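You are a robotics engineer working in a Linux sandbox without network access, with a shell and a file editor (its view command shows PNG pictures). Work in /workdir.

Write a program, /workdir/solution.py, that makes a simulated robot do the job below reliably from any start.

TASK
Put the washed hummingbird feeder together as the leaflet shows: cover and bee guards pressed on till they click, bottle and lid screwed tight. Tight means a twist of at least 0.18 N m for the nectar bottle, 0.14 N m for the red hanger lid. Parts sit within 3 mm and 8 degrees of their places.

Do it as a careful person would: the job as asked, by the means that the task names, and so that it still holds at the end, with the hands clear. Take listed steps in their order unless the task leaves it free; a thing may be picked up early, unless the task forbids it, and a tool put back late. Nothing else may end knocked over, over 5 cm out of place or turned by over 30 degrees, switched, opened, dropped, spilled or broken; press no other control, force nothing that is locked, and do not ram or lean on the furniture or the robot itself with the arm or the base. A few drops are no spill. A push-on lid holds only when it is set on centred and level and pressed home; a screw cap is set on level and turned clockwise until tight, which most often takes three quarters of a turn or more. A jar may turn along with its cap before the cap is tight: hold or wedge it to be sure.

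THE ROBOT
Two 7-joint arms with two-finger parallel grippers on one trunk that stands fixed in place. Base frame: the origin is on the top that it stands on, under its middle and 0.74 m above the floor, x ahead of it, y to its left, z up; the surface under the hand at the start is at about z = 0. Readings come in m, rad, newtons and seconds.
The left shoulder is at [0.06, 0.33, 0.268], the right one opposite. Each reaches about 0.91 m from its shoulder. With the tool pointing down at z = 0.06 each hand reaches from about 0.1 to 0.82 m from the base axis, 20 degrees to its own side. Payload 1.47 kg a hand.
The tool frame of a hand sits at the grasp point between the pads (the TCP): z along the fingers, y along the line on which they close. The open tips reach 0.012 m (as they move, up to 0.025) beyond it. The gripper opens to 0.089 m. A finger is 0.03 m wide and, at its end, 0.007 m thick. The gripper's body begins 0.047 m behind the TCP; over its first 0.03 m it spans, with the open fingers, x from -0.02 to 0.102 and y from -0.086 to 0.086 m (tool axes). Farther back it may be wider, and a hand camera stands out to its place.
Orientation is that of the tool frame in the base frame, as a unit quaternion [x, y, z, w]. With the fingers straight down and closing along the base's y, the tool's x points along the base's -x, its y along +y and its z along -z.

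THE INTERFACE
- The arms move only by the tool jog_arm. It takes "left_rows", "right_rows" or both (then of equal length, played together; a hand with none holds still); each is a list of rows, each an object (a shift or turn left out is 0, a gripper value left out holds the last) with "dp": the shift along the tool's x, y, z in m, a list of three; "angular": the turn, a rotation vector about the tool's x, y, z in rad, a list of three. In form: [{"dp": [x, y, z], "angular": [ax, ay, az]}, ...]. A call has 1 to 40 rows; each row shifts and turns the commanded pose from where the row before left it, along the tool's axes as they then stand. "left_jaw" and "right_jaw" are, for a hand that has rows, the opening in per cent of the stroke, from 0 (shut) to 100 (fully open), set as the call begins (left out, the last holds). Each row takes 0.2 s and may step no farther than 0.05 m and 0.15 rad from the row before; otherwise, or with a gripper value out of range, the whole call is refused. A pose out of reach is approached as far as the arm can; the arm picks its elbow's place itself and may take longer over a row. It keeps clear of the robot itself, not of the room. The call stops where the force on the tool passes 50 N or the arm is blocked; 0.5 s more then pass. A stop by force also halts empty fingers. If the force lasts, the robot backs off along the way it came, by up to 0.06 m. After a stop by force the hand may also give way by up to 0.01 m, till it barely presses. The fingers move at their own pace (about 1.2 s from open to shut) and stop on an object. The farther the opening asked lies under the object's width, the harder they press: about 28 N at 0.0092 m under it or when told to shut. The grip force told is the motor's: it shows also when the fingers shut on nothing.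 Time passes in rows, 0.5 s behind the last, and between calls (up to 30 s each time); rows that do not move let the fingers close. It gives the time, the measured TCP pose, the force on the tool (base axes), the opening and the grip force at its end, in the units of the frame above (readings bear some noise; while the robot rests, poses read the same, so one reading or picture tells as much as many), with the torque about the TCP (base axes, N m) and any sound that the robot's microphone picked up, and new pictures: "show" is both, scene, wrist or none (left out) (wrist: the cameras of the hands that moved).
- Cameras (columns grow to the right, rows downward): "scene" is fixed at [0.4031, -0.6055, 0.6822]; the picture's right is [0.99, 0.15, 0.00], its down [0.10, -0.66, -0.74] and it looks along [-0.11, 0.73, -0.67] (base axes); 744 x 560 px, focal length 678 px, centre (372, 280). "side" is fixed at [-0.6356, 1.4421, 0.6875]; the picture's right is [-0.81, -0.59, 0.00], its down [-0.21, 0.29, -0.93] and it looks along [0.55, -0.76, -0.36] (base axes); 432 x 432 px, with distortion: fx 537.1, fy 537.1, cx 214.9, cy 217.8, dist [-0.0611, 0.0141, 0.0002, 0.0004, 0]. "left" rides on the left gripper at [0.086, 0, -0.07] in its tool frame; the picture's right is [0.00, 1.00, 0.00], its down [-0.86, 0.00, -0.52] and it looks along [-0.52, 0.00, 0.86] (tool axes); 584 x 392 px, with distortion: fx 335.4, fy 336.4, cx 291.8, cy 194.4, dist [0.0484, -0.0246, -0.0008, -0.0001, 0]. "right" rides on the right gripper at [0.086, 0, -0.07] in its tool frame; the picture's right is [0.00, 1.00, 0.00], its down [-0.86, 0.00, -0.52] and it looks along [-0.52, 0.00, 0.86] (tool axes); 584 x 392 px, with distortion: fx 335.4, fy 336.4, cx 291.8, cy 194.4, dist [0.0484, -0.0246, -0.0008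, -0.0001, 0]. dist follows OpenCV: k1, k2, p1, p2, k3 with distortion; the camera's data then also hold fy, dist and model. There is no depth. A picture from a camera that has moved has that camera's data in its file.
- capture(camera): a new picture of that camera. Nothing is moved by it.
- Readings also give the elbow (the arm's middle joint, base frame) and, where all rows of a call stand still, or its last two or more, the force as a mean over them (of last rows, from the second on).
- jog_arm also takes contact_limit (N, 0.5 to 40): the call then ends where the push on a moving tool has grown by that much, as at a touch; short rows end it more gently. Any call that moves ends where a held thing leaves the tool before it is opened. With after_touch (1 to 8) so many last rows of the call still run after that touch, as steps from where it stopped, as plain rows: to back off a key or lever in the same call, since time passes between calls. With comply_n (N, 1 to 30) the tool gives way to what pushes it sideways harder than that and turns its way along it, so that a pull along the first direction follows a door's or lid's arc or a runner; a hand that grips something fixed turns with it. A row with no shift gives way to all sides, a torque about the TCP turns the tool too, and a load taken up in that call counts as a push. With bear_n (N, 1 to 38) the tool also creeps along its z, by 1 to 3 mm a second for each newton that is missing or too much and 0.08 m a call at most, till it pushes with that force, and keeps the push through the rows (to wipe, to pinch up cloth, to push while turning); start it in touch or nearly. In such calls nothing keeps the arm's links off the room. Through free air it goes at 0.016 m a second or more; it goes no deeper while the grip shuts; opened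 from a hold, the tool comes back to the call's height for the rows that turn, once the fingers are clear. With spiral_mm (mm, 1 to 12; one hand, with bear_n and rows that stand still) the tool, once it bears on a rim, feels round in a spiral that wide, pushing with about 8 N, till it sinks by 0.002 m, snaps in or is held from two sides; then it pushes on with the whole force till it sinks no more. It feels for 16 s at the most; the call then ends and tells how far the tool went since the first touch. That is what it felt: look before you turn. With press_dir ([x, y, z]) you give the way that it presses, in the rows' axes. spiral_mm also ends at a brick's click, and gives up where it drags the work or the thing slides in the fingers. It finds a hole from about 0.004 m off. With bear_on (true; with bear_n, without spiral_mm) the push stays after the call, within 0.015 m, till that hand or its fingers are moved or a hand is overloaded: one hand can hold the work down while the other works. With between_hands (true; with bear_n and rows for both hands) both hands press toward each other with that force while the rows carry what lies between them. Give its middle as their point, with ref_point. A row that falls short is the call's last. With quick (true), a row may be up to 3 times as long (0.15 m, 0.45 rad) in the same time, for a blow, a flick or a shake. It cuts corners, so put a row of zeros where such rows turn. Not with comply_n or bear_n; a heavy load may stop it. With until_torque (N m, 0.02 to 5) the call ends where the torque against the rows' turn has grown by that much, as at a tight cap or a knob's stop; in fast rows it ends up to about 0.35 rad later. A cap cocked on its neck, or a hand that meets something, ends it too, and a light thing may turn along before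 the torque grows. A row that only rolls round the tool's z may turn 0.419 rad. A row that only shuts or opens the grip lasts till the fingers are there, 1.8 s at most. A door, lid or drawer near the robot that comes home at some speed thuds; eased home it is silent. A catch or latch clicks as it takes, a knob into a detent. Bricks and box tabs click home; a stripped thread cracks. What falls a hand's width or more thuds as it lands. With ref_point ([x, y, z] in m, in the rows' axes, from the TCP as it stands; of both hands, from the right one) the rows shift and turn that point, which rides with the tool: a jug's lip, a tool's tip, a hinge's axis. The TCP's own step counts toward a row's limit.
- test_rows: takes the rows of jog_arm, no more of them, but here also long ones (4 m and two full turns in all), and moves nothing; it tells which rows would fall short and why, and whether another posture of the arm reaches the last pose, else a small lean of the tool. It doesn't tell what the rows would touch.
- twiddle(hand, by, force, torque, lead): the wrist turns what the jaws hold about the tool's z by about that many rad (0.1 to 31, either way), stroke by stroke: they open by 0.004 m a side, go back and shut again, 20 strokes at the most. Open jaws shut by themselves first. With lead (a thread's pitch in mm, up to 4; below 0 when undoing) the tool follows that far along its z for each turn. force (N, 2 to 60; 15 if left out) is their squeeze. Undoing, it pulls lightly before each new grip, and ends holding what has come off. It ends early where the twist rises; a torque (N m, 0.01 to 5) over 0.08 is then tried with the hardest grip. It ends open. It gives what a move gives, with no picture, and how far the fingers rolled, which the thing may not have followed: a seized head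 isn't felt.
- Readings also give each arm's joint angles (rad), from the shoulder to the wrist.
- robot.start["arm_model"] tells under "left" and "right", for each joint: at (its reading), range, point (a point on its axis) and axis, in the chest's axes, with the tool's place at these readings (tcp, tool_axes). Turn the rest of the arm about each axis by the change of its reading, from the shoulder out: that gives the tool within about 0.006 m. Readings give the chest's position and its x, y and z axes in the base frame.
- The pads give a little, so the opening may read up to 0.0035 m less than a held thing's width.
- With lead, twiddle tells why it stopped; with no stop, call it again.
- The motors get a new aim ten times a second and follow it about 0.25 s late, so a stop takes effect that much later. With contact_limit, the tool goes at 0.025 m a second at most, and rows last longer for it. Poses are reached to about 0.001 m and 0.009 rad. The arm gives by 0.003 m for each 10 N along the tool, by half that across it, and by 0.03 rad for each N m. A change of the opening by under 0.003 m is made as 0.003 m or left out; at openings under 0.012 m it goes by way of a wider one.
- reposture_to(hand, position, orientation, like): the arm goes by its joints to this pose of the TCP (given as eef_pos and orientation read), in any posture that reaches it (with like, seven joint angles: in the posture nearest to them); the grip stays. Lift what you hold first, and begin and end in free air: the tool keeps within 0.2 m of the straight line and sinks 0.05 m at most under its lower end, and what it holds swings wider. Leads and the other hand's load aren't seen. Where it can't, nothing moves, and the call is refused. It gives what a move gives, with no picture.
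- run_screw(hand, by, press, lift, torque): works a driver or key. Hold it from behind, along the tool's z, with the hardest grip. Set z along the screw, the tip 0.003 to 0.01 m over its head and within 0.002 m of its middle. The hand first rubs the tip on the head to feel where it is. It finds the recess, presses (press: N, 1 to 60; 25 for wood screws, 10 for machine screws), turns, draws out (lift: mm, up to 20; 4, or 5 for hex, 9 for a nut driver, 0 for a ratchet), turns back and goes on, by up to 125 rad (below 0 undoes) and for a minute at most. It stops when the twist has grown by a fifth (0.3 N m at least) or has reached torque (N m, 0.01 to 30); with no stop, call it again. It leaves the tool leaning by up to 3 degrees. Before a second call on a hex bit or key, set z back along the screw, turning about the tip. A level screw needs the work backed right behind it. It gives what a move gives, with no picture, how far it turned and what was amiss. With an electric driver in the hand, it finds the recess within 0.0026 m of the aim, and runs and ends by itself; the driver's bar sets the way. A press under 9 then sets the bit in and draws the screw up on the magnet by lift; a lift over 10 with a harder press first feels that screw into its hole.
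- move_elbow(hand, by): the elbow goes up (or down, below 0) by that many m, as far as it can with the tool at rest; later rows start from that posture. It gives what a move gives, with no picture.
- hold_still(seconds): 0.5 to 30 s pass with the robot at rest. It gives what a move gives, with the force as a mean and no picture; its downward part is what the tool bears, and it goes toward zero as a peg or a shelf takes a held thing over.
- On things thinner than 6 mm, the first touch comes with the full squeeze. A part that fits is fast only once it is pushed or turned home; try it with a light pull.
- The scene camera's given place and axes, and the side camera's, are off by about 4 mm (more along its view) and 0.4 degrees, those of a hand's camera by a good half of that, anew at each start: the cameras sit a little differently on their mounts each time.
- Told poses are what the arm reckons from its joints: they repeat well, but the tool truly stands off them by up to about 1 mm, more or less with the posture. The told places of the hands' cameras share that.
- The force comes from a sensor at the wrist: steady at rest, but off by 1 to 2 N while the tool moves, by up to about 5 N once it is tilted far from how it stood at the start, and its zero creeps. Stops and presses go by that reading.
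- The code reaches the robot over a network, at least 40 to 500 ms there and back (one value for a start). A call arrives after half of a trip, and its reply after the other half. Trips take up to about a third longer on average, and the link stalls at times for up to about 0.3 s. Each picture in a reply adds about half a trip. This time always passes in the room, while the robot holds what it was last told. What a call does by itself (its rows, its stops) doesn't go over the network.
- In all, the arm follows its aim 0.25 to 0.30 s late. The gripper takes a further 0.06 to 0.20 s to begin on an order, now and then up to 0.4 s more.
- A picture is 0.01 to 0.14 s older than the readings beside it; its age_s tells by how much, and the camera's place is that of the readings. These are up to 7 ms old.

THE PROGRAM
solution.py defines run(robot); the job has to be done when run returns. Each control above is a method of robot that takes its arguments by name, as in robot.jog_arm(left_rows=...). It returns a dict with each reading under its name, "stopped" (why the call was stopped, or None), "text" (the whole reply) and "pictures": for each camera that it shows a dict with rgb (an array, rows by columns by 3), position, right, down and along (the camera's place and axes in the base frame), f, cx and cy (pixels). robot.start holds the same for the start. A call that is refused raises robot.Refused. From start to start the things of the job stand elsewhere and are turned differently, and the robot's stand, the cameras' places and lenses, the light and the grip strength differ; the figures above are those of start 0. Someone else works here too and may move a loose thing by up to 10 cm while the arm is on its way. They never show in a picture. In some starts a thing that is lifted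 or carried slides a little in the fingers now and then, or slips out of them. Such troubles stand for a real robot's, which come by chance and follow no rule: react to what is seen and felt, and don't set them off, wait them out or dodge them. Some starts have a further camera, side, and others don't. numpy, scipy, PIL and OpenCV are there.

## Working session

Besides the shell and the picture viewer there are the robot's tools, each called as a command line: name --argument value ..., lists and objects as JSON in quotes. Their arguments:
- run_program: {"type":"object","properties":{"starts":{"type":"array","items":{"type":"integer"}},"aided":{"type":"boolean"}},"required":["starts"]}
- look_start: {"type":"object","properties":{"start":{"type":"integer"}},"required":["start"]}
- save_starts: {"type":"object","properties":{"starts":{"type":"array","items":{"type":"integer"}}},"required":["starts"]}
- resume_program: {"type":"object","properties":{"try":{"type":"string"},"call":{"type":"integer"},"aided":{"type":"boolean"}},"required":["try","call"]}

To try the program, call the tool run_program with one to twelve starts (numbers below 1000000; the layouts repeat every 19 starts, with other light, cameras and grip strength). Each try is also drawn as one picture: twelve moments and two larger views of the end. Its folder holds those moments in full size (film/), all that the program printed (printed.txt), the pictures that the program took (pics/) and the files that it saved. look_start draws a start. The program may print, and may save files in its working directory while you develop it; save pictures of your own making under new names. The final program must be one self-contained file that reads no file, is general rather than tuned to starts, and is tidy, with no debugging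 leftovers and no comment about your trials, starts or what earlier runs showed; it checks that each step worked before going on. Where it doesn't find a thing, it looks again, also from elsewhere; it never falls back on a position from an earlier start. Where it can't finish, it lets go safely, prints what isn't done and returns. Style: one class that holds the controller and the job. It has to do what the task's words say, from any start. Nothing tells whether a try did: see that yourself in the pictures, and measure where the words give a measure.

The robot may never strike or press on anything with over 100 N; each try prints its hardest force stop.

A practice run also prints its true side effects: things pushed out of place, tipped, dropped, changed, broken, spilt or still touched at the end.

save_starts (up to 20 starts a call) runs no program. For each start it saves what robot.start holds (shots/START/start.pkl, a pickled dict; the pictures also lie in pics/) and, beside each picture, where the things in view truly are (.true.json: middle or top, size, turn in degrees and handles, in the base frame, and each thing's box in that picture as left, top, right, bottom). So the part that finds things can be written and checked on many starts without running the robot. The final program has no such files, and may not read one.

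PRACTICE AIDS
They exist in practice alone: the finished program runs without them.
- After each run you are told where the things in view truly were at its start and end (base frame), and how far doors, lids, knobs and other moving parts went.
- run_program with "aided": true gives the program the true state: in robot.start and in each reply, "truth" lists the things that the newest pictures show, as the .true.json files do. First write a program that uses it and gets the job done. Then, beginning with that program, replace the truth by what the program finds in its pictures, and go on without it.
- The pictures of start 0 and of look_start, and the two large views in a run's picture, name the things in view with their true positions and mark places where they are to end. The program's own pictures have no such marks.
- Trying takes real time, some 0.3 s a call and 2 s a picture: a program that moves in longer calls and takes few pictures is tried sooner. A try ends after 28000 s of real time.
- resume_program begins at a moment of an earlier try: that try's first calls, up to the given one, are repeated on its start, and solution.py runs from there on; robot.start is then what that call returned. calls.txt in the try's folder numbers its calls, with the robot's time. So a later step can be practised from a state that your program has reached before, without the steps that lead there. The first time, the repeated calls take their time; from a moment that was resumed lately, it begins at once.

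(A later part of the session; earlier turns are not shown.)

```bash
cd /workdir; cat src/60_steps* src/90*
```

```text
    # ----------------------------------------------------------- the assembly

    def spokes(self, view, pose):
        """The perch's pose, turned so that x runs along a spoke."""
        angles = np.arange(-45, 45, 1.0) * DEGREE
        spokes = rings((66, 4), (70, 4), (74, 4), points=4)
        pixels = self.project(view, np.array([placed(pose, spokes @ turn(angle * UP).T) for angle in angles]))
        shown = self.shows(view, pixels)
        green = self.sample(view.rgb @ np.float32(GREEN), pixels)
        score = ((green - np.median(green[shown])) * shown).sum(axis=1)
        return pose[0], pose[1] @ turn(angles[np.argmax(np.convolve(score, [1, 2, 2, 2, 1], "same"))] * UP)

    def measure_feeder(self, view):
        """Measure the feeder in a near picture; tell whether it shows."""
        anchor = self.anchor()
        self.notice(view)
        if anchor.kind == "cover":
            bare = self.without(view, self.fitted("flower") + self.fitted("guard") + self.fitted("lid"))
            found = self.fit(bare, "cover", anchor.pose, 0.005)
        else:
            found = self.fit(view, "rim", self.feeder(), 0.005)
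            found.pose = raised(found.pose, anchor.pose[0][2])
        if found.quality < 0.35 or found.seen < 0.12:
            return False
        self.relocate(anchor, found.pose)
        anchor.blur = self.blur(view, found.pose)
        if anchor.kind == "cover":
            tops = PORTS + [0.007 * UP * self.taken("guard", port) for port in range(4)]
            marks = self.port_marks(view, anchor.pose, tops)
            if marks and apart(marks.pose[0], anchor.pose[0]) < 0.001 + 0.001 * (len(marks.marks) > 2):
                self.relocate(anchor, marks.pose)
        return True

    def find_feeder(self):
        """Look for the feeder, which is not where it was."""
        anchor = self.anchor()
        anchor.trust = 0.0
        if not self.search(lambda: anchor.trust > 0.3, anchor.pose[0]):
            raise Setback("the feeder is not to be seen")

    def seat(self, port=None):
        """The middle of the feeder, or of one of its ports, on the table's level."""
        return placed(self.feeder(), [0, 0, 0] if port is None else PORTS[port] * [1, 1, 0])

    def taken(self, kind, port):
        return any(apart(part.pose[0], self.seat(port)) < 0.01 for part in self.fitted(kind))

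    def settings(self, part, port):
        """Tool poses that hold a part upright over its seat, on the table's level, with room for the fingers."""
        own = azimuth(self.feeder()[1][:, 0])
        across = azimuth(inverse(part.in_hand)[1][:, 1]) - np.pi / 2
        if port is not None:
            yaws = own + port * np.pi / 2 - across + np.array([0, np.pi])
        elif part.kind in ("cover", "seal"):
            yaws = own + (np.pi / 4 - across) * (part.kind == "seal") + np.arange(4) * np.pi / 2
        else:
            yaws = np.arange(0, 360, 15) * DEGREE
        return [chained((self.seat(port), turn(yaw * UP)), inverse(part.in_hand)) for yaw in yaws]

    def bring(self, part, port):
        """Carry a held part to its seat on the feeder and line it up just above."""
        hand, seat, shown = self.holder(part), SEATS[part.kind], False
        feeder = [other for other in self.parts if other.fitted]
        for _ in range(7):
            # The camera looks almost level past the bottle; it sees the feeder only from farther back.
            back = 0.065 * (part.kind == "bottle" and not shown)
            options = [(0, hand, [(tool[0] + seat.over * UP - back * level(azimuth(tool[1][:, 2])), tool[1]),
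                                  raised(tool, seat.entry), raised(tool, seat.stop)])
                       for tool in self.settings(part, port)]
            plan = self.choose(self.plans(options, seat.open, feeder))
            if plan is None:
                raise Setback(f"the {hand} hand cannot bring the {part.kind} to its place")
            if shown and is_close(self.tool(hand), plan.poses[0], 0.008, 0.15):
                return self.align(hand, raised(plan.poses[1], 0.004))
            self.travel(plan)
            view = self.look(hand, plan.poses[0])
            if not self.check_hold(view, part):
                raise Setback(f"the {part.kind} has slid in the fingers")
            if back or part.kind != "bottle":
                shown = self.measure_feeder(view)
            if not shown:
                self.find_feeder()
        raise Setback(f"the {part.kind} does not get lined up with its place")

    def height(self, part):
        return self.carried(part)[0][2]

    def is_fast(self, hand, part):
        """Try a part with a light pull; if the feeder comes up with it, that is set down again."""
        self.lift(hand, 0.02, step=0.004, still=6)
        if self.load(hand) < part.load + 0.7:
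            return False
        self.lower(hand, 0.025, 4)
        return True

    def sink(self, part):
        """Lower a held part into its seat; if it catches above that, let it feel its way in."""
        hand, seat = self.holder(part), SEATS[part.kind]
        for feeling in (None, None, dict(bear_n=5), dict(bear_n=8, spiral_mm=3)):
            if feeling:
                self.jog(hand, still=8, press_dir=(-UP @ self.tool(hand)[1]).tolist(), **feeling)
            if self.height(part) > seat.stop + seat.play:
                self.lower(hand, self.height(part) - seat.stop + 0.003, 2.5)
            if self.height(part) <= seat.stop + seat.play:
                return
        if not self.is_fast(hand, part):
            raise Setback(f"the {part.kind} does not go into its place")

    def press(self, hand, part):
        """Grip a seated part anew, higher up, and press it down harder and harder, till it has clicked and stays so."""
        grip, seat = part.grip, SEATS[part.kind]
        height = seat.stop + grip.tips + 0.002 + tip_depth(grip.width)
        for rounds in count():
            position, rotation = self.tool(hand)
            hold = np.r_[position[:2], height], heading(azimuth(rotation[:, 0]))
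            self.jog(hand, gap=seat.open)
            if self.clicked:
                return
            self.jog(hand, raised(hold, 0.014), step=0.015)
            self.align(hand, raised(hold, 0.002))
            self.jog(hand, hold, still=1)
            self.take_hold(hand, part)
            if rounds == 4:
                break
            for force in PRESSES[part.kind]:
                if not self.clicked:
                    self.jog(hand, still=8, bear_n=force)
        part.in_hand = chained(inverse(hold), (np.r_[position[:2], seat.stop], part.pose[1]))
        if not self.is_fast(hand, part):
            self.held[hand], part.fitted = part, False
            raise Setback(f"the {part.kind} does not click")
        self.jog(hand, gap=seat.open)

    def attach(self, part, port):
        """Note that a part has become one of the feeder."""
        part.pose = self.seat(port) + SEATS[part.kind].home * UP, turn(azimuth(part.pose[1][:, 0]) * UP)
        part.fitted = True

    def site_basin(self):
        """See that the basin stands where the feeder can be built, and move it if not."""
        def cost(spot):
            return (apart(spot, basin.pose[0]) - 10 * min(self.from_parts(spot[None])[0], 0.115)
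                    + sum(max(abs(apart(spot, self.shoulder(hand)) - 0.47), 0.12) for hand in HANDS))

        basin = self.find("basin")
        if self.from_parts(basin.pose[0][None], [basin])[0] < 0.096 or not self.builders(basin.pose[0], 0.03):
            if not self.pick(basin, HANDS, "fit") and not self.pick(basin, HANDS, "move"):
                raise Setback("the basin is out of reach")
            spots = sorted(self.free_spots(basin, 0.095), key=cost)
            self.put_down(basin, (spot for spot in spots if self.builders(spot, 0.04)), lambda pose: True)
        basin.fitted = True

    def shedding(self, diagonal):
        """Plans that take the feeder by its socket, between the ports, carry it to a free spot and
        tip it to either side. Once the bottle is on, it is taken by that and only carried."""
        feeder, tall = [part for part in self.parts if part.fitted], bool(self.fitted("bottle"))
        height = SCREWS["bottle"].stroke if tall else SOCKET.tips + tip_depth(SOCKET.width)
        here, own = self.seat(), azimuth(self.feeder()[1][:, 0]) + (diagonal + 0.5) * np.pi / 2
        spots = sorted(self.free_spots(self.anchor(), 0.1), key=lambda spot: apart(spot, here))
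        for spot in [*islice((spot for spot in spots[::3] if self.builders(spot, 0.03)), 8), here]:
            options = []
            for hand, flip, yaw in product(HANDS, (0, np.pi), np.arange(0, 360, 45) * DEGREE):
                start, end = (here + height * UP, heading(own + flip)), (spot + height * UP, heading(yaw))
                poses = [raised(start, 0.1), start, *((position + 0.08 * UP, heading(angle)) for position, angle in zip(
                    np.linspace(start[0], end[0], 3), own + flip + np.linspace(0, wrapped(yaw - own - flip), 3)))]
                for angle in [0] if tall else np.array([0, 1, 2, 3, 2, 1, 0, -1, -2, -3, -2, -1, 0]) * TIPPING / 3:
                    pivot = spot + BULK["perch"][0][0] * np.sign(angle) * end[1][:, 1]
                    rotation = turn(angle * np.cross(UP, end[1][:, 1]))
                    poses.append(chained((pivot + 0.006 * UP, rotation), (end[0] - pivot, end[1])))
                options.append((abs(wrapped(yaw - own - flip)), hand, poses))
            yield from self.plans(options, 0.08 if tall else SOCKET.open, feeder)

    def shed(self, diagonal):
        """Free any part that has fallen onto the feeder or in behind its rail."""
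        grip = GRIPS["bottle"] if self.fitted("bottle") else SOCKET
        plan = self.choose(self.shedding(diagonal))
        if plan is None:
            return
        hand, before, (over, hold, *way) = plan.hand, self.feeder(), plan.poses
        self.travel(plan)
        if not self.measure_feeder(self.open_look(hand, over)):
            return self.find_feeder()
        hold = chained(self.feeder(), chained(inverse(before), hold))
        self.jog(hand, gap=grip.open)
        self.align(hand, raised(hold, 0.03))
        self.lower(hand, self.tool(hand)[0][2] - hold[0][2], 4)
        self.jog(hand, gap=0)
        for pose in way:
            if abs(self.gap(hand) - grip.width) > 0.003 or self.jog(hand, pose, step=0.015, swing=0.08, still=3):
                break
        else:
            self.lower(hand, 0.012, 4)
            shift = chained(way[-1], inverse(raised(hold, 0.006)))
            self.relocate(self.anchor(), chained(shift, self.anchor().pose))
        self.jog(hand, gap=grip.open)
        self.lift(hand, 0.1, step=0.015)
        if not self.measure_feeder(self.open_look(hand)):
            self.find_feeder()
        for part in self.parts:
            part.awkward = 0

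    def pat(self, hand):
        """Press with the shut finger tips on the socket, so that a seal that leans in it lies down."""
        self.jog(hand, gap=0)
        yaw = azimuth(self.tool(hand)[1][:, 0])
        for turned in (0, -np.sign(self.joints(hand)[6]) * 1.0):
            self.jog(hand, (self.seat() + 0.1 * UP, heading(yaw + turned)))
            self.lower(hand, 0.03, 5)
            self.lift(hand, 0.02)

    def is_seated(self, view, part):
        """Whether a picture shows a part in its place on the feeder."""
        shown = self.measure_feeder(view)
        if part.kind == "cover":
            return shown
        if part.kind == "perch":
            found = self.fit(view, "perch", part.pose, 0.005, [0.005] * 3 + [0.1, 0.1, 0])
            return found.quality > 0.4 and found.pose[1][2, 2] > np.cos(4 * DEGREE)
        if part.kind == "seal":
            top = placed(part.pose, rings((12.7, 6), points=24))
            pixels = self.project(view, top[np.argsort(cdist(top, [view.camera[0]])[:, 0])[12:]])
            red, green = (np.median(self.sample(view.rgb[..., channel], pixels)) + 8 for channel in (0, 1))
            return red < 1.9 * green
        found = max((self.fit(view, part.kind, (part.pose[0], turn(yaw * DEGREE * UP)), 0.003) for yaw in (0, 24, 48)),
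                    key=lambda found: found.quality)
        return found.quality * found.seen > 0.4 and apart(found.pose[0], part.pose[0]) < 0.005

    def check_seat(self, hand, part):
        """Rise and see that a part sits in its place; one that is screwed is felt instead, as that is done."""
        height = SEATS[part.kind].stop + inverse(part.in_hand)[0][2] + (0.09 if part.kind == "perch" else 0.07)
        self.lift(hand, height - self.tool(hand)[0][2], step=0.015)
        if part.kind in SCREWS:
            return
        for rise in (0, 0.03, 0.03):
            view = self.open_look(hand, raised(self.aim(hand), rise))
            if self.is_seated(view, part):
                if part.kind == "perch":
                    self.relocate(part, self.spokes(view, part.pose))
                return
        self.forget(part)
        raise Setback(f"the {part.kind} does not sit in its place")

    def fit_part(self, kind):
        """Fetch a part, set it in its place, and press it home if it is one that clicks."""
        part = self.fetch(kind)
        hand, self.clicked = self.holder(part), False
        port = next(port for port in range(4) if not self.taken(kind, port)) if COUNT[kind] == 4 else None
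        try:
            self.bring(part, port)
            self.sink(part)
            if kind in SCREWS:
                self.lower(hand, 0.003, 5)
            self.release(hand, SEATS[kind].open)
            self.attach(part, port)
        except Setback:
            # A part that slips out right over its seat may well have dropped into it.
            if part in self.parts or apart(self.missed[kind], self.seat(port)) > 0.015:
                raise
            self.parts.append(part)
            self.attach(part, port)
            if kind == "seal":
                self.pat(hand)
            self.jog(hand, gap=SEATS[kind].open)
            self.check_seat(hand, part)
            self.jog(hand, (np.r_[self.seat(port)[:2], self.tool(hand)[0][2]], self.tool(hand)[1]))
        if kind in PRESSES:
            self.press(hand, part)
        self.check_seat(hand, part)

    def over_feeder(self, heights):
        """A plan that brings an open hand upright over the feeder's middle, turned back as far as it can screw."""
        spot, feeder = self.seat(), [part for part in self.parts if part.fitted]
        options = []
        for hand in HANDS:
            yaws = azimuth(spot - self.shoulder(hand)) + np.arange(2.2, -2.3, -0.2)
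            turning = [self.hand_balls((spot + heights[-1] * UP, heading(yaw)), 0.08) for yaw in yaws]
            if self.room(np.vstack(turning), feeder) > 0.01:
                options.append((apart(self.tool(hand)[0], spot), hand,
                                [(spot + height * UP, heading(yaws[0])) for height in heights]))
        plan = self.choose(self.plans(options, 0.08, feeder))
        if plan is None:
            raise Setback("no hand has room to turn over the feeder")
        return plan

    def roll(self, hand, angle, step, **options):
        """Turn a tool about its own axis, clockwise as it looks; tell why it stopped, or None."""
        number = int(abs(angle) / step) + 1
        options[hand + "_rows"] = [dict(angular=[0, 0, angle / number])] * number
        self.aims.pop(hand, None)
        return self.call("jog_arm", **options)["stopped"]

    def turn_back(self, hand, angle):
        """Open the fingers and turn them back round what they held."""
        position = self.tool(hand)[0]
        self.jog(hand, gap=0.075)
        self.roll(hand, -angle, 0.4)
        self.jog(hand, (position, heading(azimuth(self.tool(hand)[1][:, 0]))), still=1)

    def take_hold(self, hand, part):
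        self.jog(hand, gap=0)
        if abs(self.gap(hand) - GRIPS[part.kind].width) > 0.004:
            self.forget(part)
            raise Setback(f"the {part.kind} is not in its place")

    def screw_in(self, hand, part):
        """Turn a part, stroke by stroke, till it meets its seat; the palm then feels that it is all the way down."""
        screw = SCREWS[part.kind]
        for _ in range(12):
            self.take_hold(hand, part)
            before = self.joints(hand)[6]
            stopped = self.roll(hand, STROKE_TURN, 0.148, bear_n=8, until_torque=0.07)
            self.turn_back(hand, abs(self.joints(hand)[6] - before))
            if stopped:
                self.lower(hand, self.tool(hand)[0][2] - screw.palm + 0.005, 3)
                if self.tool(hand)[0][2] < screw.palm + 0.0025:
                    return
                self.lift(hand, screw.stroke - self.tool(hand)[0][2])
                self.roll(hand, STROKE_TURN, 0.4)
                self.take_hold(hand, part)
                self.roll(hand, -STROKE_TURN, 0.148, bear_n=5)
        raise Setback(f"the {part.kind} does not screw in")

    def screw(self, part):
        """Screw a part in, then tighten it while pressing the feeder to the table so that that stays."""
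        screw = SCREWS[part.kind]
        plan = self.over_feeder((0.24, screw.stroke, screw.palm))
        hand = plan.hand
        self.travel(plan)
        if not self.measure_feeder(self.open_look(hand, plan.poses[0])):
            self.find_feeder()
            raise Setback("the feeder was not where it had been")
        self.align(hand, (self.seat() + (screw.stroke + 0.035) * UP, plan.poses[0][1]))
        self.lower(hand, self.tool(hand)[0][2] - screw.stroke, 5)
        self.screw_in(hand, part)
        self.lift(hand, max(screw.firm - self.tool(hand)[0][2], 0))
        self.take_hold(hand, part)
        for twist in screw.twists:
            self.jog(hand, still=8, bear_n=screw.push, bear_on=True)
            part.tight = bool(self.roll(hand, 0.7, 0.02, bear_n=screw.push, until_torque=twist))
            self.jog(hand, still=5)
        self.jog(hand, gap=0.08)
        self.lift(hand, 0.24 - self.tool(hand)[0][2], step=0.015)
        self.measure_feeder(self.open_look(hand))
        if not part.tight:
            raise Setback(f"the {part.kind} has not become tight")

    # ------------------------------------------------------------------ the job

    def recover(self):
        """After a setback: rise clear of the work, and put down what a hand still holds."""
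        for hand in HANDS:
            part = self.held[hand]
            if not part and self.gap(hand) < 0.07:
                self.jog(hand, gap=self.gap(hand) + 0.012)
            balls = self.robot_balls(hand)[12:]
            if min(self.room(balls), *(balls[:, 2] - balls[:, 3])) < 0.03:
                self.lift(hand, 0.06, step=0.015)
            if part:
                self.set_aside(part)

    def give_up(self):
        """Let go safely: on a free spot if that can be done, or else on whatever is below."""
        with suppress(Exception):
            self.recover()
        for hand, part in self.held.items():
            if part:
                with suppress(Setback, self.robot.Refused):
                    self.lower(hand, self.tool(hand)[0][2], 3)
                    self.release(hand, part.grip.open)
                with suppress(Setback, self.robot.Refused):
                    self.lift(hand, 0.1, step=0.015)

    def withdraw(self):
        """Take the hands well clear of the finished feeder."""
        for hand in HANDS:
            with suppress(Setback, self.robot.Refused):
                self.follow(hand, self.parking(hand, np.array([[*self.seat()[:2], 0.1, 0.13]])) or [])

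    def steps_left(self):
        """The steps that are still to do, in the leaflet's order, as (name, action)."""
        steps = [("finding the leaflet", self.orient)] * (self.leaflet is None)
        steps += [("finding the parts", self.survey)] * (not self.tabletop)
        for kind, number in COUNT.items():
            fitted = self.fitted(kind)
            action = self.site_basin if kind == "basin" else partial(self.fit_part, kind)
            steps += [(f"placing {kind} {index + 1} of {number}", action) for index in range(len(fitted), number)]
            if kind in SCREWS and not any(part.tight for part in fitted):
                steps.append((f"screwing the {kind} tight", partial(self.screw, *fitted)))
        return steps

    def run(self):
        """Do the steps in their order; one that fails is tried again from the state that it left."""
        setbacks, troubled = Counter(), False
        while (steps := self.steps_left()) and setbacks[steps[0][0]] < self.TRIES:
            name, action = steps[0]
            try:
                if troubled:
                    self.recover()
                action()
                troubled = False
            except Exception as trouble:
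                self.report(f"Setback in {name}: {trouble}")
                setbacks[name] += 1
                troubled = True
        if steps:
            self.give_up()
            self.report("Not done: " + ", ".join(name for name, _ in steps))
        else:
            self.withdraw()
            self.report("The feeder is put together.")

    @staticmethod
    def report(text):
        print(text)


def run(robot):
    FeederJob(robot).run()
```

```bash
cd /workdir; cat dev.py xr.py; cat ev.sh lg.sh kin.sh; ls runs | tail -30
```

```text
# ===================================================================== DEV ONLY
import os, pickle, time, sys, traceback
np.set_printoptions(suppress=True, precision=4, linewidth=200)
_LOG = open('log.txt', 'w') if os.path.basename(os.getcwd()) != 'workdir' and os.path.exists('.link') else sys.stdout
def log(*a):
    _LOG.write(' '.join(map(str, a)) + '\n'); _LOG.flush()
NAMES = dict(basin='nectar basin', perch='green perch ring', cover='red basin cover', flower='white feeder flower', guard='yellow bee guard', seal='black seal ring', bottle='nectar bottle', lid='red hanger lid')
def mm(v): return np.round(np.asarray(v) * 1e3, 1)
def dg(v): return np.round(np.degrees(v), 1)
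def pp(pose): return f"{mm(pose[0])} r{dg(Rotation.from_matrix(pose[1]).as_rotvec())}"
class Dev(FeederJob):
    n = 0; nv = 0; truth = None
    def call(self, control, **a):
        try:
            r = super().call(control, **a)
        except self.robot.Refused as e:
            log('REFUSED', control, str(e)[:300], np.round(a.get('like', 0), 2), np.round(a.get('position', 0), 3)); raise
        if control != 'test_rows': self.n += 1
        if r.get('truth'): self.truth = r['truth']
        hs = [a['hand']] if 'hand' in a else [h for h in HANDS if h + '_rows' in a]
        extra = [l[:260] for l in r['text'].split('\n') if not l.startswith(('left_', 'right_', 'chest', 'time:')) and 'joints allow' not in l]
        opt = {k: (round(v, 2) if isinstance(v, float) else v) for k, v in a.items() if k not in ('hand', 'left_rows', 'right_rows', 'position', 'orientation', 'like', 'show')}
        s = f"{self.n} t{self.readings['time']:.0f} {control[:4]} {opt or ''}"
        for h in hs if 'time' in r else []:
            p, R = self.tool(h)
            s += f" {h[0]} {mm(p)} yaw{dg(azimuth(-R[:,1])-np.pi/2):.0f} z{dg(R[:2,2])} F{r[h+'_contact_force']} T{r[h+'_wrist_torque']} gap{r[h+'_finger_gap']*1e3:.1f}/{r[h+'_grip_force']}"
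            if control == 'reposture_to': s += f" q{np.round(self.joints(h),2)}"
        log(s, extra or '')
        return r
    def view(self, picture, hand=None):
        v = super().view(picture, hand); self.nv += 1; v.name = f'v{self.nv:03d}'
        if _LOG is not sys.stdout:
            d = dict(vars(v)); d['rgb'] = None; d['truth'] = self.truth; d['call'] = self.n
            pickle.dump(d, open(v.name + '.pkl', 'wb')); cv2.imwrite(v.name + '.png', np.asarray(picture['rgb'])[..., ::-1])
            log('   view', v.name)
        return v
    def true(self, kind, near=None):
        T = [t for t in self.truth if t['name'] == NAMES[kind]]
        if near is not None: T.sort(key=lambda t: apart(t['centre'], near))
        return T
    def true_pose(self, t):
        c = np.array(t['centre'], float)
        if 'bottle' in t['name'] and t['tilt'] > 45:
            ax = -level(t['yaw'] * DEGREE); return c - .056 * ax, turn(np.cross(UP, ax) * np.pi / 2)
        return np.array([c[0], c[1], max(0, t['foot_top_z'][0])]), turn(t['yaw'] * DEGREE * UP)
    def tell(self, *kinds):
        self.call('capture', camera='scene')
        for k in kinds:
            for t in self.true(k): log('   TRUE', k, mm(t['centre']), 'yaw', t['yaw'], 'tilt', t['tilt'], mm(t['foot_top_z']), {a: b for a, b in t.items() if a not in ('name', 'centre', 'yaw', 'tilt', 'foot_top_z', 'size', 'box')} or '')
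def load_view(path):
    d = pickle.load(open(path + '.pkl', 'rb')); d['rgb'] = cv2.imread(path + '.png')[..., ::-1].astype(np.float32)
    return SimpleNamespace(**d)
class Run(Dev):
    TRIES = 5
    def report(self, text):
        log('##', text); print(text)
        if sys.exc_info()[0] and not isinstance(sys.exc_info()[1], (Setback, self.robot.Refused)): log(traceback.format_exc()); print('BUG')
        if _LOG is not sys.stdout:
            d = {k: v for k, v in vars(self).items() if k not in ('robot', 'numbers', 'first_views')}; d['readings'] = {k: v for k, v in self.readings.items() if k != 'pictures'}
            G = [(p, p.gripped) for p in self.parts]
            for p, g in G: p.gripped = None
            pickle.dump(d, open(f'state{self.n:03d}.pkl', 'wb'))
            for p, g in G: p.gripped = g
    def enter(self, view, kind, found, part=None):
        n = len(self.parts); p = super().enter(view, kind, found, part)
        if len(self.parts) > n and self.truth:
            c = middle(found.pose, kind); e = min([apart(t['centre'], c) for t in self.true(kind)] + [9])
            log('   NEW', 'FALSE' if e > .025 else 'true', kind, view.name, view.hand, mm(c), f'q{found.quality:.2f} s{found.seen:.2f} c{found.contrast:.0f} blur{p.blur*1e3:.0f}')
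        return p
    def cmp(self, tag, kind, pose):
        if not self.truth: return log('  ', tag, kind, pp(pose))
        c = placed(pose, [0, 0, .056 if kind == 'bottle' else 0]); T = self.true(kind, c)
        if not T: return log('  ', tag, kind, pp(pose), 'no truth')
        t = T[0]; e = np.array(t['centre']) - c
        if kind != 'bottle': e[2] = t['foot_top_z'][0] - c[2]
        log('  ', tag, kind, pp(pose), 'true-own', mm(e), 'yaw', t['yaw'], 'tilt', t['tilt'])
    def measure(self, view, part):
        r = super().measure(view, part); self.cmp('measure', part.kind, part.pose); return r
    def measure_feeder(self, view):
        r = super().measure_feeder(view); a = self.anchor(); self.cmp(f'feeder{"" if r else " NONE"}', a.kind, a.pose); return r
    def check_hold(self, view, part):
        if _LOG is not sys.stdout: pickle.dump((part.kind, part.in_hand, part.gripped.name), open(view.name + '.hold', 'wb'))
        r = super().check_hold(view, part); self.cmp('hold', part.kind, self.carried(part)); return r
    def steadiness(self, view, part):
        r = super().steadiness(view, part); log('   inhand', part.kind, f'steady {r:.2f}'); return r
    def sighted_hold(self, view, part):
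        f = super().sighted_hold(view, part); log('   inhand', part.kind, 'd', mm(f.pose[0] - part.in_hand[0]), dg(turn_between(part.in_hand[1], f.pose[1])), f'q{f.quality:.2f} seen{f.seen:.2f}')
        return f
    def attach(self, part, port=None):
        super().attach(part, port); self.cmp('attach', part.kind, part.pose)
    def is_seated(self, view, part):
        r = super().is_seated(view, part)
        if not r: log('   NOT SEATED', part.kind)
        return r
    def forget(self, part):
        log('   FORGET', part.kind, pp(part.pose)); super().forget(part)
    def survey(self):
        super().survey(); log('leaflet', pp(self.leaflet), self.wall)
        for p in self.parts: self.cmp(f'survey trust{p.trust:.2f} blur{p.blur*1e3:.0f}', p.kind, p.pose)
    def call(self, control, **a):
        if self.readings['time'] > 2500: raise SystemExit
        r = super().call(control, **a)
        for h in HANDS:
            if (a.get('hand') == h or h + '_rows' in a) and self.leaflet is not None:
                b = self.robot_balls(h); w = (self.from_leaflet(b[:, :3]) - b[:, 3]).min(); o = self.between(b, self.robot_balls(HANDS[h == 'left']))
                if min(w, o) < 0.008: log('   CLOSE', h, 'leaf/wall', mm(w), 'other', mm(o), np.round(self.joints(h), 2))
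        return r
def run(robot):
    j = Run(robot); j.truth = robot.start.get('truth'); t0 = time.process_time()
    try: j.run()
    except SystemExit: print('DEV TIME LIMIT')
    except Exception: log(traceback.format_exc()); raise
    finally: log('cpu', time.process_time() - t0)
#!/bin/sh
# ev.sh run pattern [before] [after] [max] : log around the first matches
W=${W:-200} /workdir/lg.sh $1 | sed -e 's/ F\[[^]]*\] T\[[^]]*\]//' | grep -m${5:-1} -B${3:-8} -A${4:-4} -E "$2"
#!/bin/sh
# lg.sh run [from-pattern]: compact log
cat /workdir/runs/$1*/log.txt | sed -e "s/jog_ //; s/'//g; s/: the force on the tool changed.*/ touch]/; s/left_jaw/jaw/; s/right_jaw/jaw/; s/  */ /g" | grep -v "capt {camera" | awk '/^ view/{printf " %s",$2;next}{printf "\n%s",$0}' | cut -c1-${W:-230}
cd /workdir; ./build.sh xb.py; (timeout 550 python3 t_kin.py 0 1 2 3 4 5 6 7 8 > /tmp/a.txt 2>&1 & timeout 550 python3 t_kin.py 9 10 11 12 13 14 15 16 17 18 > /tmp/b.txt 2>&1; wait); cat /tmp/a.txt /tmp/b.txt | sed 's/<The feeder is put together.>/OK/; s/<Not done.*/FAIL/'
026_start210
026_start211
027_start0
027_start1
027_start10
027_start17
027_start3
027_start7
028_start0
028_start1
028_start10
028_start17
028_start3
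028_start7
029_start17
030_start10
031_start3
032_start10
033_start300
033_start301
033_start302
033_start303
033_start304
033_start305
033_start306
033_start307
033_start308
033_start309
033_start310
033_start311
```

```bash
cd /workdir; grep -n -i "out of reach\|Setback\|PLAN\|plan" runs/033_start303/log.txt | cut -c1-260 | head -80
```

```text
387:220 t440 jog_  l [  93.3 -228.5   63.2] yaw-120 z[-23.6 -40.5] F[0.4, 0.0, 0.3] T[0.03, 0.03, -0.06] gap30.4/0.2 ["left hand out of reach, approached as far as the arm can: row 3 (row 3: the arm would meet the robot's body; short by 0.01 m and 0.0 rad)"]
389:221 t441 jog_  l [  93.3 -228.5   63.2] yaw-120 z[-23.6 -40.5] F[0.4, -0.1, 0.3] T[0.03, 0.04, -0.07] gap30.4/0.0 ["left hand out of reach, approached as far as the arm can: row 1 (row 1: the arm would meet the robot's body; short by 0.007 m and 0.0 rad)"]
390:222 t442 jog_  l [  93.3 -228.5   63.2] yaw-120 z[-23.6 -40.5] F[0.4, 0.0, 0.3] T[0.04, 0.03, -0.06] gap30.4/0.0 ["left hand out of reach, approached as far as the arm can: row 1 (row 1: the arm would meet the robot's body; short by 0.009 m and 0.0 rad)"]
391:223 t443 jog_  l [  93.3 -228.5   63.2] yaw-120 z[-23.6 -40.5] F[0.4, -0.3, 0.3] T[0.04, 0.03, -0.08] gap30.4/0.0 ["left hand out of reach, approached as far as the arm can: row 1 (row 1: the arm would meet the robot's body; short by 0.01 m and 0.0 rad)"]
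392:224 t444 jog_ {'contact_limit': 6} l [  93.3 -228.7   61.4] yaw-120 z[-23.6 -40.5] F[0.3, -0.1, 0.3] T[0.04, 0.03, -0.05] gap30.4/0.1 ["left hand out of reach, approached as far as the arm can: row 2 (row 2: the arm would meet the robot's body; short by 0.
397:## Setback in placing guard 3 of 4: the fingers did not get hold of the guard
421:244 t485 jog_  l [  96.5 -227.9   66. ] yaw-127 z[-28.6 -37.3] F[0.4, -0.4, 0.5] T[0.08, 0.02, -0.08] gap30.4/0.0 ["left hand out of reach, approached as far as the arm can: row 3 (row 3: the arm would meet the robot's body; short by 0.014 m and 0.0 rad)"]
423:245 t486 jog_  l [  96.7 -227.8   66. ] yaw-127 z[-28.6 -37.3] F[0.3, -0.1, 0.5] T[0.05, 0.01, -0.06] gap30.4/0.0 ["left hand out of reach, approached as far as the arm can: row 1 (row 1: the arm would meet the robot's body; short by 0.009 m and 0.0 rad)"]
424:246 t486 jog_  l [  96.7 -227.8   66. ] yaw-127 z[-28.6 -37.3] F[0.4, -0.3, 0.4] T[0.05, 0.02, -0.06] gap30.4/0.0 ["left hand out of reach, approached as far as the arm can: row 1 (row 1: the arm would meet the robot's body; short by 0.01 m and 0.0 rad)"]
425:247 t487 jog_  l [  96.7 -227.8   66. ] yaw-127 z[-28.6 -37.3] F[0.4, -0.3, 0.3] T[0.04, 0.03, -0.08] gap30.4/0.0 ["left hand out of reach, approached as far as the arm can: row 1 (row 1: the arm would meet the robot's body; short by 0.012 m and 0.0 rad)"]
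426:248 t488 jog_ {'contact_limit': 6} l [  96.7 -227.8   64.9] yaw-127 z[-28.6 -37.3] F[0.2, -0.4, 0.5] T[0.07, 0.0, -0.06] gap30.4/0.0 ["left hand out of reach, approached as far as the arm can: row 2 (row 2: the arm would meet the robot's body; short by 0.0
431:## Setback in placing guard 3 of 4: the fingers did not get hold of the guard
459:271 t536 jog_  l [  99.8 -229.    68.9] yaw-135 z[-33.1 -33.2] F[0.3, -0.3, 0.3] T[0.04, 0.02, -0.07] gap29.6/0.1 ["left hand out of reach, approached as far as the arm can: row 2 (row 2: the arm would meet the robot's body; short by 0.003 m and 0.0 rad)"]
461:272 t537 jog_  l [ 100.  -228.6   68.8] yaw-135 z[-33.1 -33.1] F[0.3, -0.3, 0.5] T[0.06, 0.0, -0.07] gap29.6/0.0 ["left hand out of reach, approached as far as the arm can: row 1 (row 1: the arm would meet the robot's body; short by 0.011 m and 0.0 rad)"]
462:273 t538 jog_  l [ 100.  -228.7   68.7] yaw-135 z[-33.1 -33.1] F[0.3, -0.3, 0.4] T[0.06, 0.01, -0.07] gap29.6/0.0 ["left hand out of reach, approached as far as the arm can: row 1 (row 1: the arm would meet the robot's body; short by 0.012 m and 0.0 rad)"]
463:274 t539 jog_  l [ 100.  -228.7   68.7] yaw-135 z[-33.1 -33.1] F[0.5, -0.3, 0.4] T[0.05, 0.03, -0.08] gap29.6/0.1 ["left hand out of reach, approached as far as the arm can: row 1 (row 1: the arm would meet the robot's body; short by 0.013 m and 0.0 rad)"]
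464:275 t540 jog_ {'contact_limit': 6} l [ 100.2 -228.5   67.6] yaw-135 z[-33.1 -33.1] F[0.3, -0.3, 0.4] T[0.05, 0.01, -0.07] gap29.6/0.0 ["left hand out of reach, approached as far as the arm can: row 2 (row 2: the arm would meet the robot's body; short by 0.
469:## Setback in placing guard 3 of 4: the fingers did not get hold of the guard
495:298 t587 jog_  l [  93.3 -228.5   62.4] yaw-120 z[-23.5 -40.7] F[0.3, -0.5, 0.5] T[0.09, 0.02, -0.07] gap29.9/0.0 ["left hand out of reach, approached as far as the arm can: row 3 (row 3: the arm would meet the robot's body; short by 0.009 m and 0.0 rad)"]
497:299 t588 jog_  l [  93.5 -228.4   62.7] yaw-120 z[-23.3 -40.8] F[0.4, -0.5, 0.5] T[0.09, 0.03, -0.09] gap29.9/0.1 ["left hand out of reach, approached as far as the arm can: row 1 (row 1: the arm would meet the robot's body; short by 0.007 m and 0.0 rad)"]
498:300 t589 jog_  l [  93.5 -228.4   62.7] yaw-120 z[-23.5 -40.8] F[0.3, -0.3, 0.4] T[0.07, 0.03, -0.07] gap29.9/0.1 ["left hand out of reach, approached as far as the arm can: row 1 (row 1: the arm would meet the robot's body; short by 0.009 m and 0.0 rad)"]
499:301 t590 jog_  l [  93.5 -228.4   62.7] yaw-120 z[-23.5 -40.8] F[0.3, -0.4, 0.6] T[0.09, 0.02, -0.07] gap29.9/0.0 ["left hand out of reach, approached as far as the arm can: row 1 (row 1: the arm would meet the robot's body; short by 0.01 m and 0.0 rad)"]
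500:302 t591 jog_ {'contact_limit': 6} l [  93.5 -228.4   62.7] yaw-120 z[-23.5 -40.8] F[0.4, -0.3, 0.3] T[0.05, 0.05, -0.07] gap29.9/0.0 ["left hand out of reach, approached as far as the arm can: row 1 (row 1: the arm would meet the robot's body; short by 0.
505:## Setback in placing guard 3 of 4: the fingers did not get hold of the guard
529:322 t628 jog_  l [ 104.1 -228.9   71. ] yaw-143 z[-37.3 -28.5] F[0.3, -0.2, 0.3] T[0.04, 0.01, -0.07] gap30.4/0.1 ["left hand out of reach, approached as far as the arm can: row 2 (row 2: the arm would meet the robot's body; short by 0.007 m and 0.0 rad)"]
531:323 t629 jog_  l [ 104.2 -228.8   71.2] yaw-142 z[-37.2 -28.7] F[0.5, -0.3, 0.3] T[0.04, 0.04, -0.08] gap30.4/0.0 ["left hand out of reach, approached as far as the arm can: row 1 (row 1: the arm would meet the robot's body; short by 0.014 m and 0.0 rad)"]
532:324 t630 jog_  l [ 104.2 -228.8   71.2] yaw-142 z[-37.2 -28.7] F[0.5, -0.3, 0.3] T[0.04, 0.03, -0.08] gap30.4/0.1 ["left hand out of reach, approached as far as the arm can: row 1 (row 1: the arm would meet the robot's body; short by 0.015 m and 0.0 rad)"]
533:325 t631 jog_  l [ 104.2 -228.8   71.2] yaw-142 z[-37.2 -28.7] F[0.3, -0.5, 0.5] T[0.07, 0.0, -0.08] gap30.4/0.1 ["left hand out of reach, approached as far as the arm can: row 1 (row 1: the arm would meet the robot's body; short by 0.008 m and 0.0 rad)"]
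534:326 t632 jog_ {'contact_limit': 6} l [ 104.2 -228.8   71.2] yaw-142 z[-37.2 -28.7] F[0.6, -0.3, 0.3] T[0.05, 0.03, -0.09] gap30.4/0.0 ["left hand out of reach, approached as far as the arm can: row 1 (row 1: the arm would meet the robot's body; short by 0.
539:## Setback in placing guard 3 of 4: the fingers did not get hold of the guard
```

```bash
cd /workdir; W=260 ./lg.sh 033_start303 | sed -e 's/ F\[[^]]*\] T\[[^]]*\]//' | awk '/^20[0-9] /{f=1} f{print} /^228 /{exit}'; echo ------; for r in 026_start18 026_start208; do echo $r; W=220 ./lg.sh $r | sed -e 's/ F\[[^]]*\] T\[[^]]*\]//' | grep -E -B6 -A12 "measure guard \[ *[0-9]{2}\.[0-9]? +-24" | head -50; done
```

```text
200 t387 {contact_limit: 2.5} l [327.4 240. 78.4] yaw-264 z[-0.2 -0.1] gap14.8/28.3 ["stopped in row 3 (left hand) touch]
201 t404 {press_dir: [0.0012051925210109229, 0.004305115572566381, 0.999990006695514], bear_n: 8, spiral_mm: 3} l [326.3 241.7 73.3] yaw-264 z[-0.2 -0.3] gap14.8/27.6 [the left tool went since the first touch: [-0.0013, 0.
202 t406 {jaw: 27.0} l [326.4 241.7 73.6] yaw-264 z[-0.2 -0.2] gap24.0/0.1 
 attach guard [326.4 240.4 45.4] r[ 0. 0. -84.6] true-own [-0.4 -0.4 1.6] yaw -76.0 tilt 0
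203 t407 {jaw: 27.0} l [326.4 241.6 73.6] yaw-264 z[-0.2 -0.2] gap24.0/0.1 
204 t408 l [323.4 243.9 84.7] yaw-264 z[-0.2 -0.2] gap24.0/0.0 
205 t409 l [327.2 241.5 81.7] yaw-264 z[-0.3 0.2] gap24.0/0.1 
206 t410 l [326.5 241.6 79.5] yaw-264 z[-0.1 -0.2] gap24.0/0.1 
207 t412 l [326.3 241.2 74.9] yaw-264 z[-0. 0.2] gap24.0/0.0 
208 t413 {jaw: 0.0} l [326.3 241.2 74.8] yaw-264 z[-0. 0.2] gap14.8/27.7 
209 t415 {bear_n: 18} l [328. 241. 73.5] yaw-264 z[0.1 0.1] gap14.8/27.7 [heard: snap]
210 t417 {jaw: 27.0} l [327.6 241.1 73.5] yaw-264 z[-0.2 0.3] gap23.6/0.0 
211 t419 l [325.4 241.5 136.6] yaw-264 z[0.2 0.3] gap23.6/0.1 
212 t421 {jaw: 100.0} l [325.5 241.5 136.5] yaw-264 z[0.1 0.2] gap88.7/0.0 
213 t422 l [325.5 241.5 136.5] yaw-264 z[0.1 0.2] gap88.7/0.0  v062
 feeder cover [335.6 200.8 22. ] r[ 0. 0. 10.7] true-own [-0.6 -0.8 -0. ] yaw -35.0 tilt 0
214 t426 repo r [ 178.1 -773.6 413.4] yaw-74 z[0.3 0.2] gap88.7/0.0 q[-1.15 -0.02 -0.16 1.53 0. 1.63 -0.01] 
215 t428 repo r [ 60.6 -660.1 299.8] yaw-89 z[-0.1 -0.1] gap88.7/0.1 q[-1.52 -0.51 -0.04 2.31 -0.02 1.34 0.01] 
216 t432 repo l [261.8 -32.6 138.5] yaw-18 z[-16.8 -29.8] gap88.7/0.1 q[ 0.8 -0.12 0.03 2.55 0.98 0.75 -0.27] 
217 t435 repo l [ 103.3 -215. 88.3] yaw-120 z[-23.6 -40.4] gap88.7/0.1 q[ 1.28 0.32 0.06 2.27 1.91 0.62 -2.5 ] 
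218 t436 l [ 103.6 -214.8 88.4] yaw-120 z[-23.6 -40.5] gap88.7/0.1  v063
 measure guard [ 84.6 -243.5 0. ] r[0. 0. 0.] true-own [-0.6 -1.5 0. ] yaw -125.0 tilt 0
219 t439 {jaw: 33.75} l [ 102.1 -212.6 88.1] yaw-120 z[-23.6 -40.5] gap30.4/0.0 
220 t440 l [ 93.3 -228.5 63.2] yaw-120 z[-23.6 -40.5] gap30.4/0.2 ["left hand out of reach, approached as far as the arm can: row 3 (row 3: the arm would meet the robots body; short by 0.01 m and 0.0 rad)"] v064
221 t441 l [ 93.3 -228.5 63.2] yaw-120 z[-23.6 -40.5] gap30.4/0.0 ["left hand out of reach, approached as far as the arm can: row 1 (row 1: the arm would meet the robots body; short by 0.007 m and 0.0 rad)"]
222 t442 l [ 93.3 -228.5 63.2] yaw-120 z[-23.6 -40.5] gap30.4/0.0 ["left hand out of reach, approached as far as the arm can: row 1 (row 1: the arm would meet the robots body; short by 0.009 m and 0.0 rad)"]
223 t443 l [ 93.3 -228.5 63.2] yaw-120 z[-23.6 -40.5] gap30.4/0.0 ["left hand out of reach, approached as far as the arm can: row 1 (row 1: the arm would meet the robots body; short by 0.01 m and 0.0 rad)"]
224 t444 {contact_limit: 6} l [ 93.3 -228.7 61.4] yaw-120 z[-23.6 -40.5] gap30.4/0.1 ["left hand out of reach, approached as far as the arm can: row 2 (row 2: the arm would meet the robots body; short by 0.004 m and 0.0 r
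225 t446 {jaw: 0.0} l [ 93.3 -228.7 61.4] yaw-120 z[-23.6 -40.5] gap0.0/21.1 
226 t447 l [ 93.3 -228.7 61.4] yaw-120 z[-23.6 -40.5] gap0.0/21.5  v065
 FORGET guard [ 84.7 -243.7 0. ] r[0. 0. 0.]
## Setback in placing guard 3 of 4: the fingers did not get hold of the guard
227 t448 {jaw: 13.5} l [ 93.3 -228.7 61.3] yaw-120 z[-23.6 -40.5] gap12.1/0.0 
228 t450 l [ 93.2 -228.4 121. ] yaw-120 z[-23.6 -40.5] gap12.1/0.0  v066
------
026_start18
 feeder cover [328.2 199.8 22. ] r[ 0. 0. -0.6] true-own [-0.2 -0.8 -0. ] yaw -46.0 tilt 0
249 t549 repo r [ 60.1 -790.2 413.6] yaw-50 z[ 0.2 -0.4] gap88.8/0.0 q[-1.48 -0.02 -0.09 1.54 0. 1.62 -0.7 ] 
250 t551 repo r [-103.5 -615.8 299.8] yaw-93 z[0. 0.2] gap88.8/0.0 q[-2.04 -0.51 -0.04 2.31 -0.02 1.34 -0.44] 
251 t554 repo l [265.8 -45.8 141. ] yaw-22 z[-16.2 -29.9] gap88.3/0.0 q[ 0.83 -0.09 0.03 2.51 0.98 0.73 -0.3 ] 
252 t558 repo l [ 89. -235. 88.] yaw-120 z[-23.3 -40.8] gap88.3/0.0 q[ 1.36 0.36 0.03 2.21 1.96 0.6 -2.49] 
253 t560 l [ 89.3 -234.9 88.1] yaw-120 z[-23.3 -40.8] gap88.3/0.0  v086
 measure guard [ 84. -245.4 0. ] r[ 0. 0. -8.9] true-own [-0. 0.4 0. ] yaw -125.0 tilt 0
254 t562 {jaw: 33.75} l [ 92.4 -234.8 88.3] yaw-120 z[-23.4 -40.8] gap30.0/0.2 
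255 t564 l [ 90.7 -234.7 54.6] yaw-120 z[-23.4 -40.8] gap30.0/0.0  v087
256 t566 l [ 89.8 -234.4 50.4] yaw-118 z[-22.3 -41.4] gap30.0/0.0 
257 t567 l [ 89.7 -234.3 50.4] yaw-118 z[-22.3 -41.4] gap30.0/0.1 
258 t568 l [ 89.7 -234.3 50.4] yaw-118 z[-22.3 -41.4] gap30.0/0.0 ["left hand out of reach, approached as far as the arm can: row 1 (row 1: the arm would meet the robots body; short
259 t569 {contact_limit: 6} l [ 90.2 -234.9 48.4] yaw-118 z[-22.2 -41.4] gap30.0/0.0 ["left hand out of reach, approached as far as the arm can: row 2 (row 2: the arm would meet the r
260 t571 {jaw: 0.0} l [ 89.3 -235.5 48.5] yaw-118 z[-22.1 -41.2] gap0.0/22.7 
261 t572 l [ 89.3 -235.5 48.6] yaw-118 z[-22.1 -41.2] gap0.0/22.8  v088
 FORGET guard [ 84.2 -245.4 0. ] r[ 0. 0. -7.2]
## Setback in placing guard 3 of 4: the fingers did not get hold of the guard
262 t573 {jaw: 13.5} l [ 89.3 -235.5 48.5] yaw-118 z[-22.1 -41.2] gap12.0/0.1 
263 t575 l [ 89.2 -235.9 108.7] yaw-118 z[-22.1 -41.2] gap12.0/0.0 
--
311 t666 repo l [ 137.6 -229.6 105.8] yaw-117 z[-21.6 -42.4] gap12.0/0.0 q[ 1.2 0.32 0.1 2.22 1.87 0.62 -2.44] 
REFUSED reposture_to it found no way there; nothing moved [ 1.39 0.35 0. 2.21 1.95 0.61 -2.48] [ 0.09 -0.233 0.088]
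## Setback in placing guard 4 of 4: it found no way there; nothing moved
312 t667 {jaw: 27.0} l [ 137.6 -229.5 105.6] yaw-117 z[-21.7 -42.3] gap24.0/0.0 
313 t669 {jaw: 100.0} l [ 137.6 -229.5 105.5] yaw-117 z[-21.7 -42.3] gap88.8/0.2 
314 t671 l [ 90.1 -233.3 88.1] yaw-120 z[-23.6 -40.5] gap88.8/0.0  v097
 measure guard [ 84. -245.1 0. ] r[ 0. 0. -5.9] true-own [-0. 0.1 0. ] yaw -125.0 tilt 0
315 t674 {jaw: 33.75} l [ 93.7 -235.3 89.9] yaw-120 z[-23. -40.9] gap30.5/1.1 
316 t675 l [ 88. -234.5 63. ] yaw-120 z[-23.4 -40.6] gap30.0/0.6 ["left hand out of reach, approached as far as the arm can: row 3 (row 3: the arm would meet the robots body; short by 
317 t676 l [ 87.5 -235. 58.3] yaw-116 z[-20.2 -42.4] gap30.0/0.1 
318 t678 l [ 89.1 -235.8 58.2] yaw-115 z[-19.9 -42.5] gap30.0/0.0 
319 t679 l [ 88.8 -235.2 55.2] yaw-115 z[-19.9 -42.5] gap30.0/0.1 
320 t682 {contact_limit: 6} l [ 89.3 -235.5 27.1] yaw-115 z[-19.9 -42.5] gap30.0/0.0 
321 t683 {jaw: 0.0} l [ 89.2 -235.5 27.2] yaw-115 z[-19.9 -42.5] gap14.9/28.0 
322 t684 l [ 89.2 -235.5 27.2] yaw-115 z[-19.9 -42.5] gap14.9/28.1  v099
323 t686 l [ 89. -235.4 31.2] yaw-115 z[-20. -42.5] gap14.9/27.3 ["left hand out of reach, approached as far as the arm can: row 1 (row 1: the arm would meet the robots body; short
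 inhand guard steady 0.80
 hold guard [ 84.5 -245.3 4. ] r[-0.1 0. -3.8] true-own [-0.5 0.3 -0. ] yaw -125.0 tilt 0
324 t694 repo l [ 283.8 -210. 86.5] yaw-112 z[-17.7 -43.5] gap14.9/27.8 q[ 1. 0.45 -0.02 2.09 1.65 0.75 -2.37] 
026_start208
294 t625 repo l [ 139.6 -230.7 106.6] yaw-117 z[-21.5 -42.3] gap38.7/0.1 q[ 1.2 0.32 0.1 2.21 1.86 0.61 -2.43] 
REFUSED reposture_to it found no way there; nothing moved [ 1.39 0.36 0. 2.21 1.95 0.61 -2.48] [ 0.09 -0.236 0.088]
## Setback in placing guard 3 of 4: it found no way there; nothing moved
295 t627 {jaw: 57.03} l [ 138.6 -231. 106.5] yaw-117 z[-21.9 -42.1] gap50.8/0.0 
296 t629 {jaw: 100.0} l [ 138.8 -231. 106.4] yaw-117 z[-21.9 -42.1] gap88.8/0.1 
297 t630 l [ 90.2 -236.5 87.9] yaw-120 z[-23.4 -40.9] gap88.8/0.0  v096
 measure guard [ 83.8 -245.2 0. ] r[ 0. 0. -3.5] true-own [0.2 0.2 0. ] yaw -125.0 tilt 0
298 t633 {jaw: 33.75} l [ 91.7 -234.6 89.7] yaw-120 z[-23.1 -40.6] gap30.0/0.6 
299 t634 l [ 89.3 -234.4 76.4] yaw-120 z[-23.4 -40.4] gap30.0/0.0 ["left hand out of reach, approached as far as the arm can: row 2 (row 2: the arm would meet the robots body; short 
300 t635 l [ 88.6 -235. 73.1] yaw-117 z[-21.3 -42.2] gap30.0/0.0 
301 t639 {contact_limit: 6} l [ 88.1 -235.9 27.9] yaw-117 z[-21.1 -41.8] gap30.0/0.0 
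302 t640 {jaw: 0.0} l [ 88.1 -235.9 27.9] yaw-117 z[-21.1 -41.8] gap14.8/28.3 
303 t642 l [ 88.1 -235.9 27.9] yaw-117 z[-21.1 -41.8] gap14.8/27.7  v098
304 t643 l [ 88.2 -236. 31. ] yaw-117 z[-21.1 -41.8] gap14.8/27.8 ["left hand out of reach, approached as far as the arm can: row 1 (row 1: the arm would meet the robots body; shor
 inhand guard steady 0.67
 hold guard [ 83.7 -244.9 3.1] r[-0. -0. 2.] true-own [ 0.3 0.9 -0.1] yaw -125.0 tilt 0
305 t646 repo l [ 284.5 -191.6 88.6] yaw-119 z[-22.8 -40.9] gap14.8/27.8 q[ 0.96 0.44 -0.03 2.08 1.5 0.86 -2.36] 
306 t647 l [ 284.6 -191.6 88.5] yaw-119 z[-22.7 -41. ] gap14.8/28.6  v100
 inhand guard steady 0.30
```

```bash
cd /workdir; grep -h -o "the arm would meet[^;]*\|row [0-9]*: [a-z][^;]*;" -r runs/*/log.txt | sed 's/row [0-9]*: //' | sort | uniq -c | sort -rn | head; grep -l "would meet" runs/*/log.txt
```

```text
     33 the arm would meet the robot's body;
      1 joint 2, 4 at its end (1 is at the shoulder);
runs/022_start18/log.txt
runs/026_start18/log.txt
runs/026_start208/log.txt
runs/033_start303/log.txt
```

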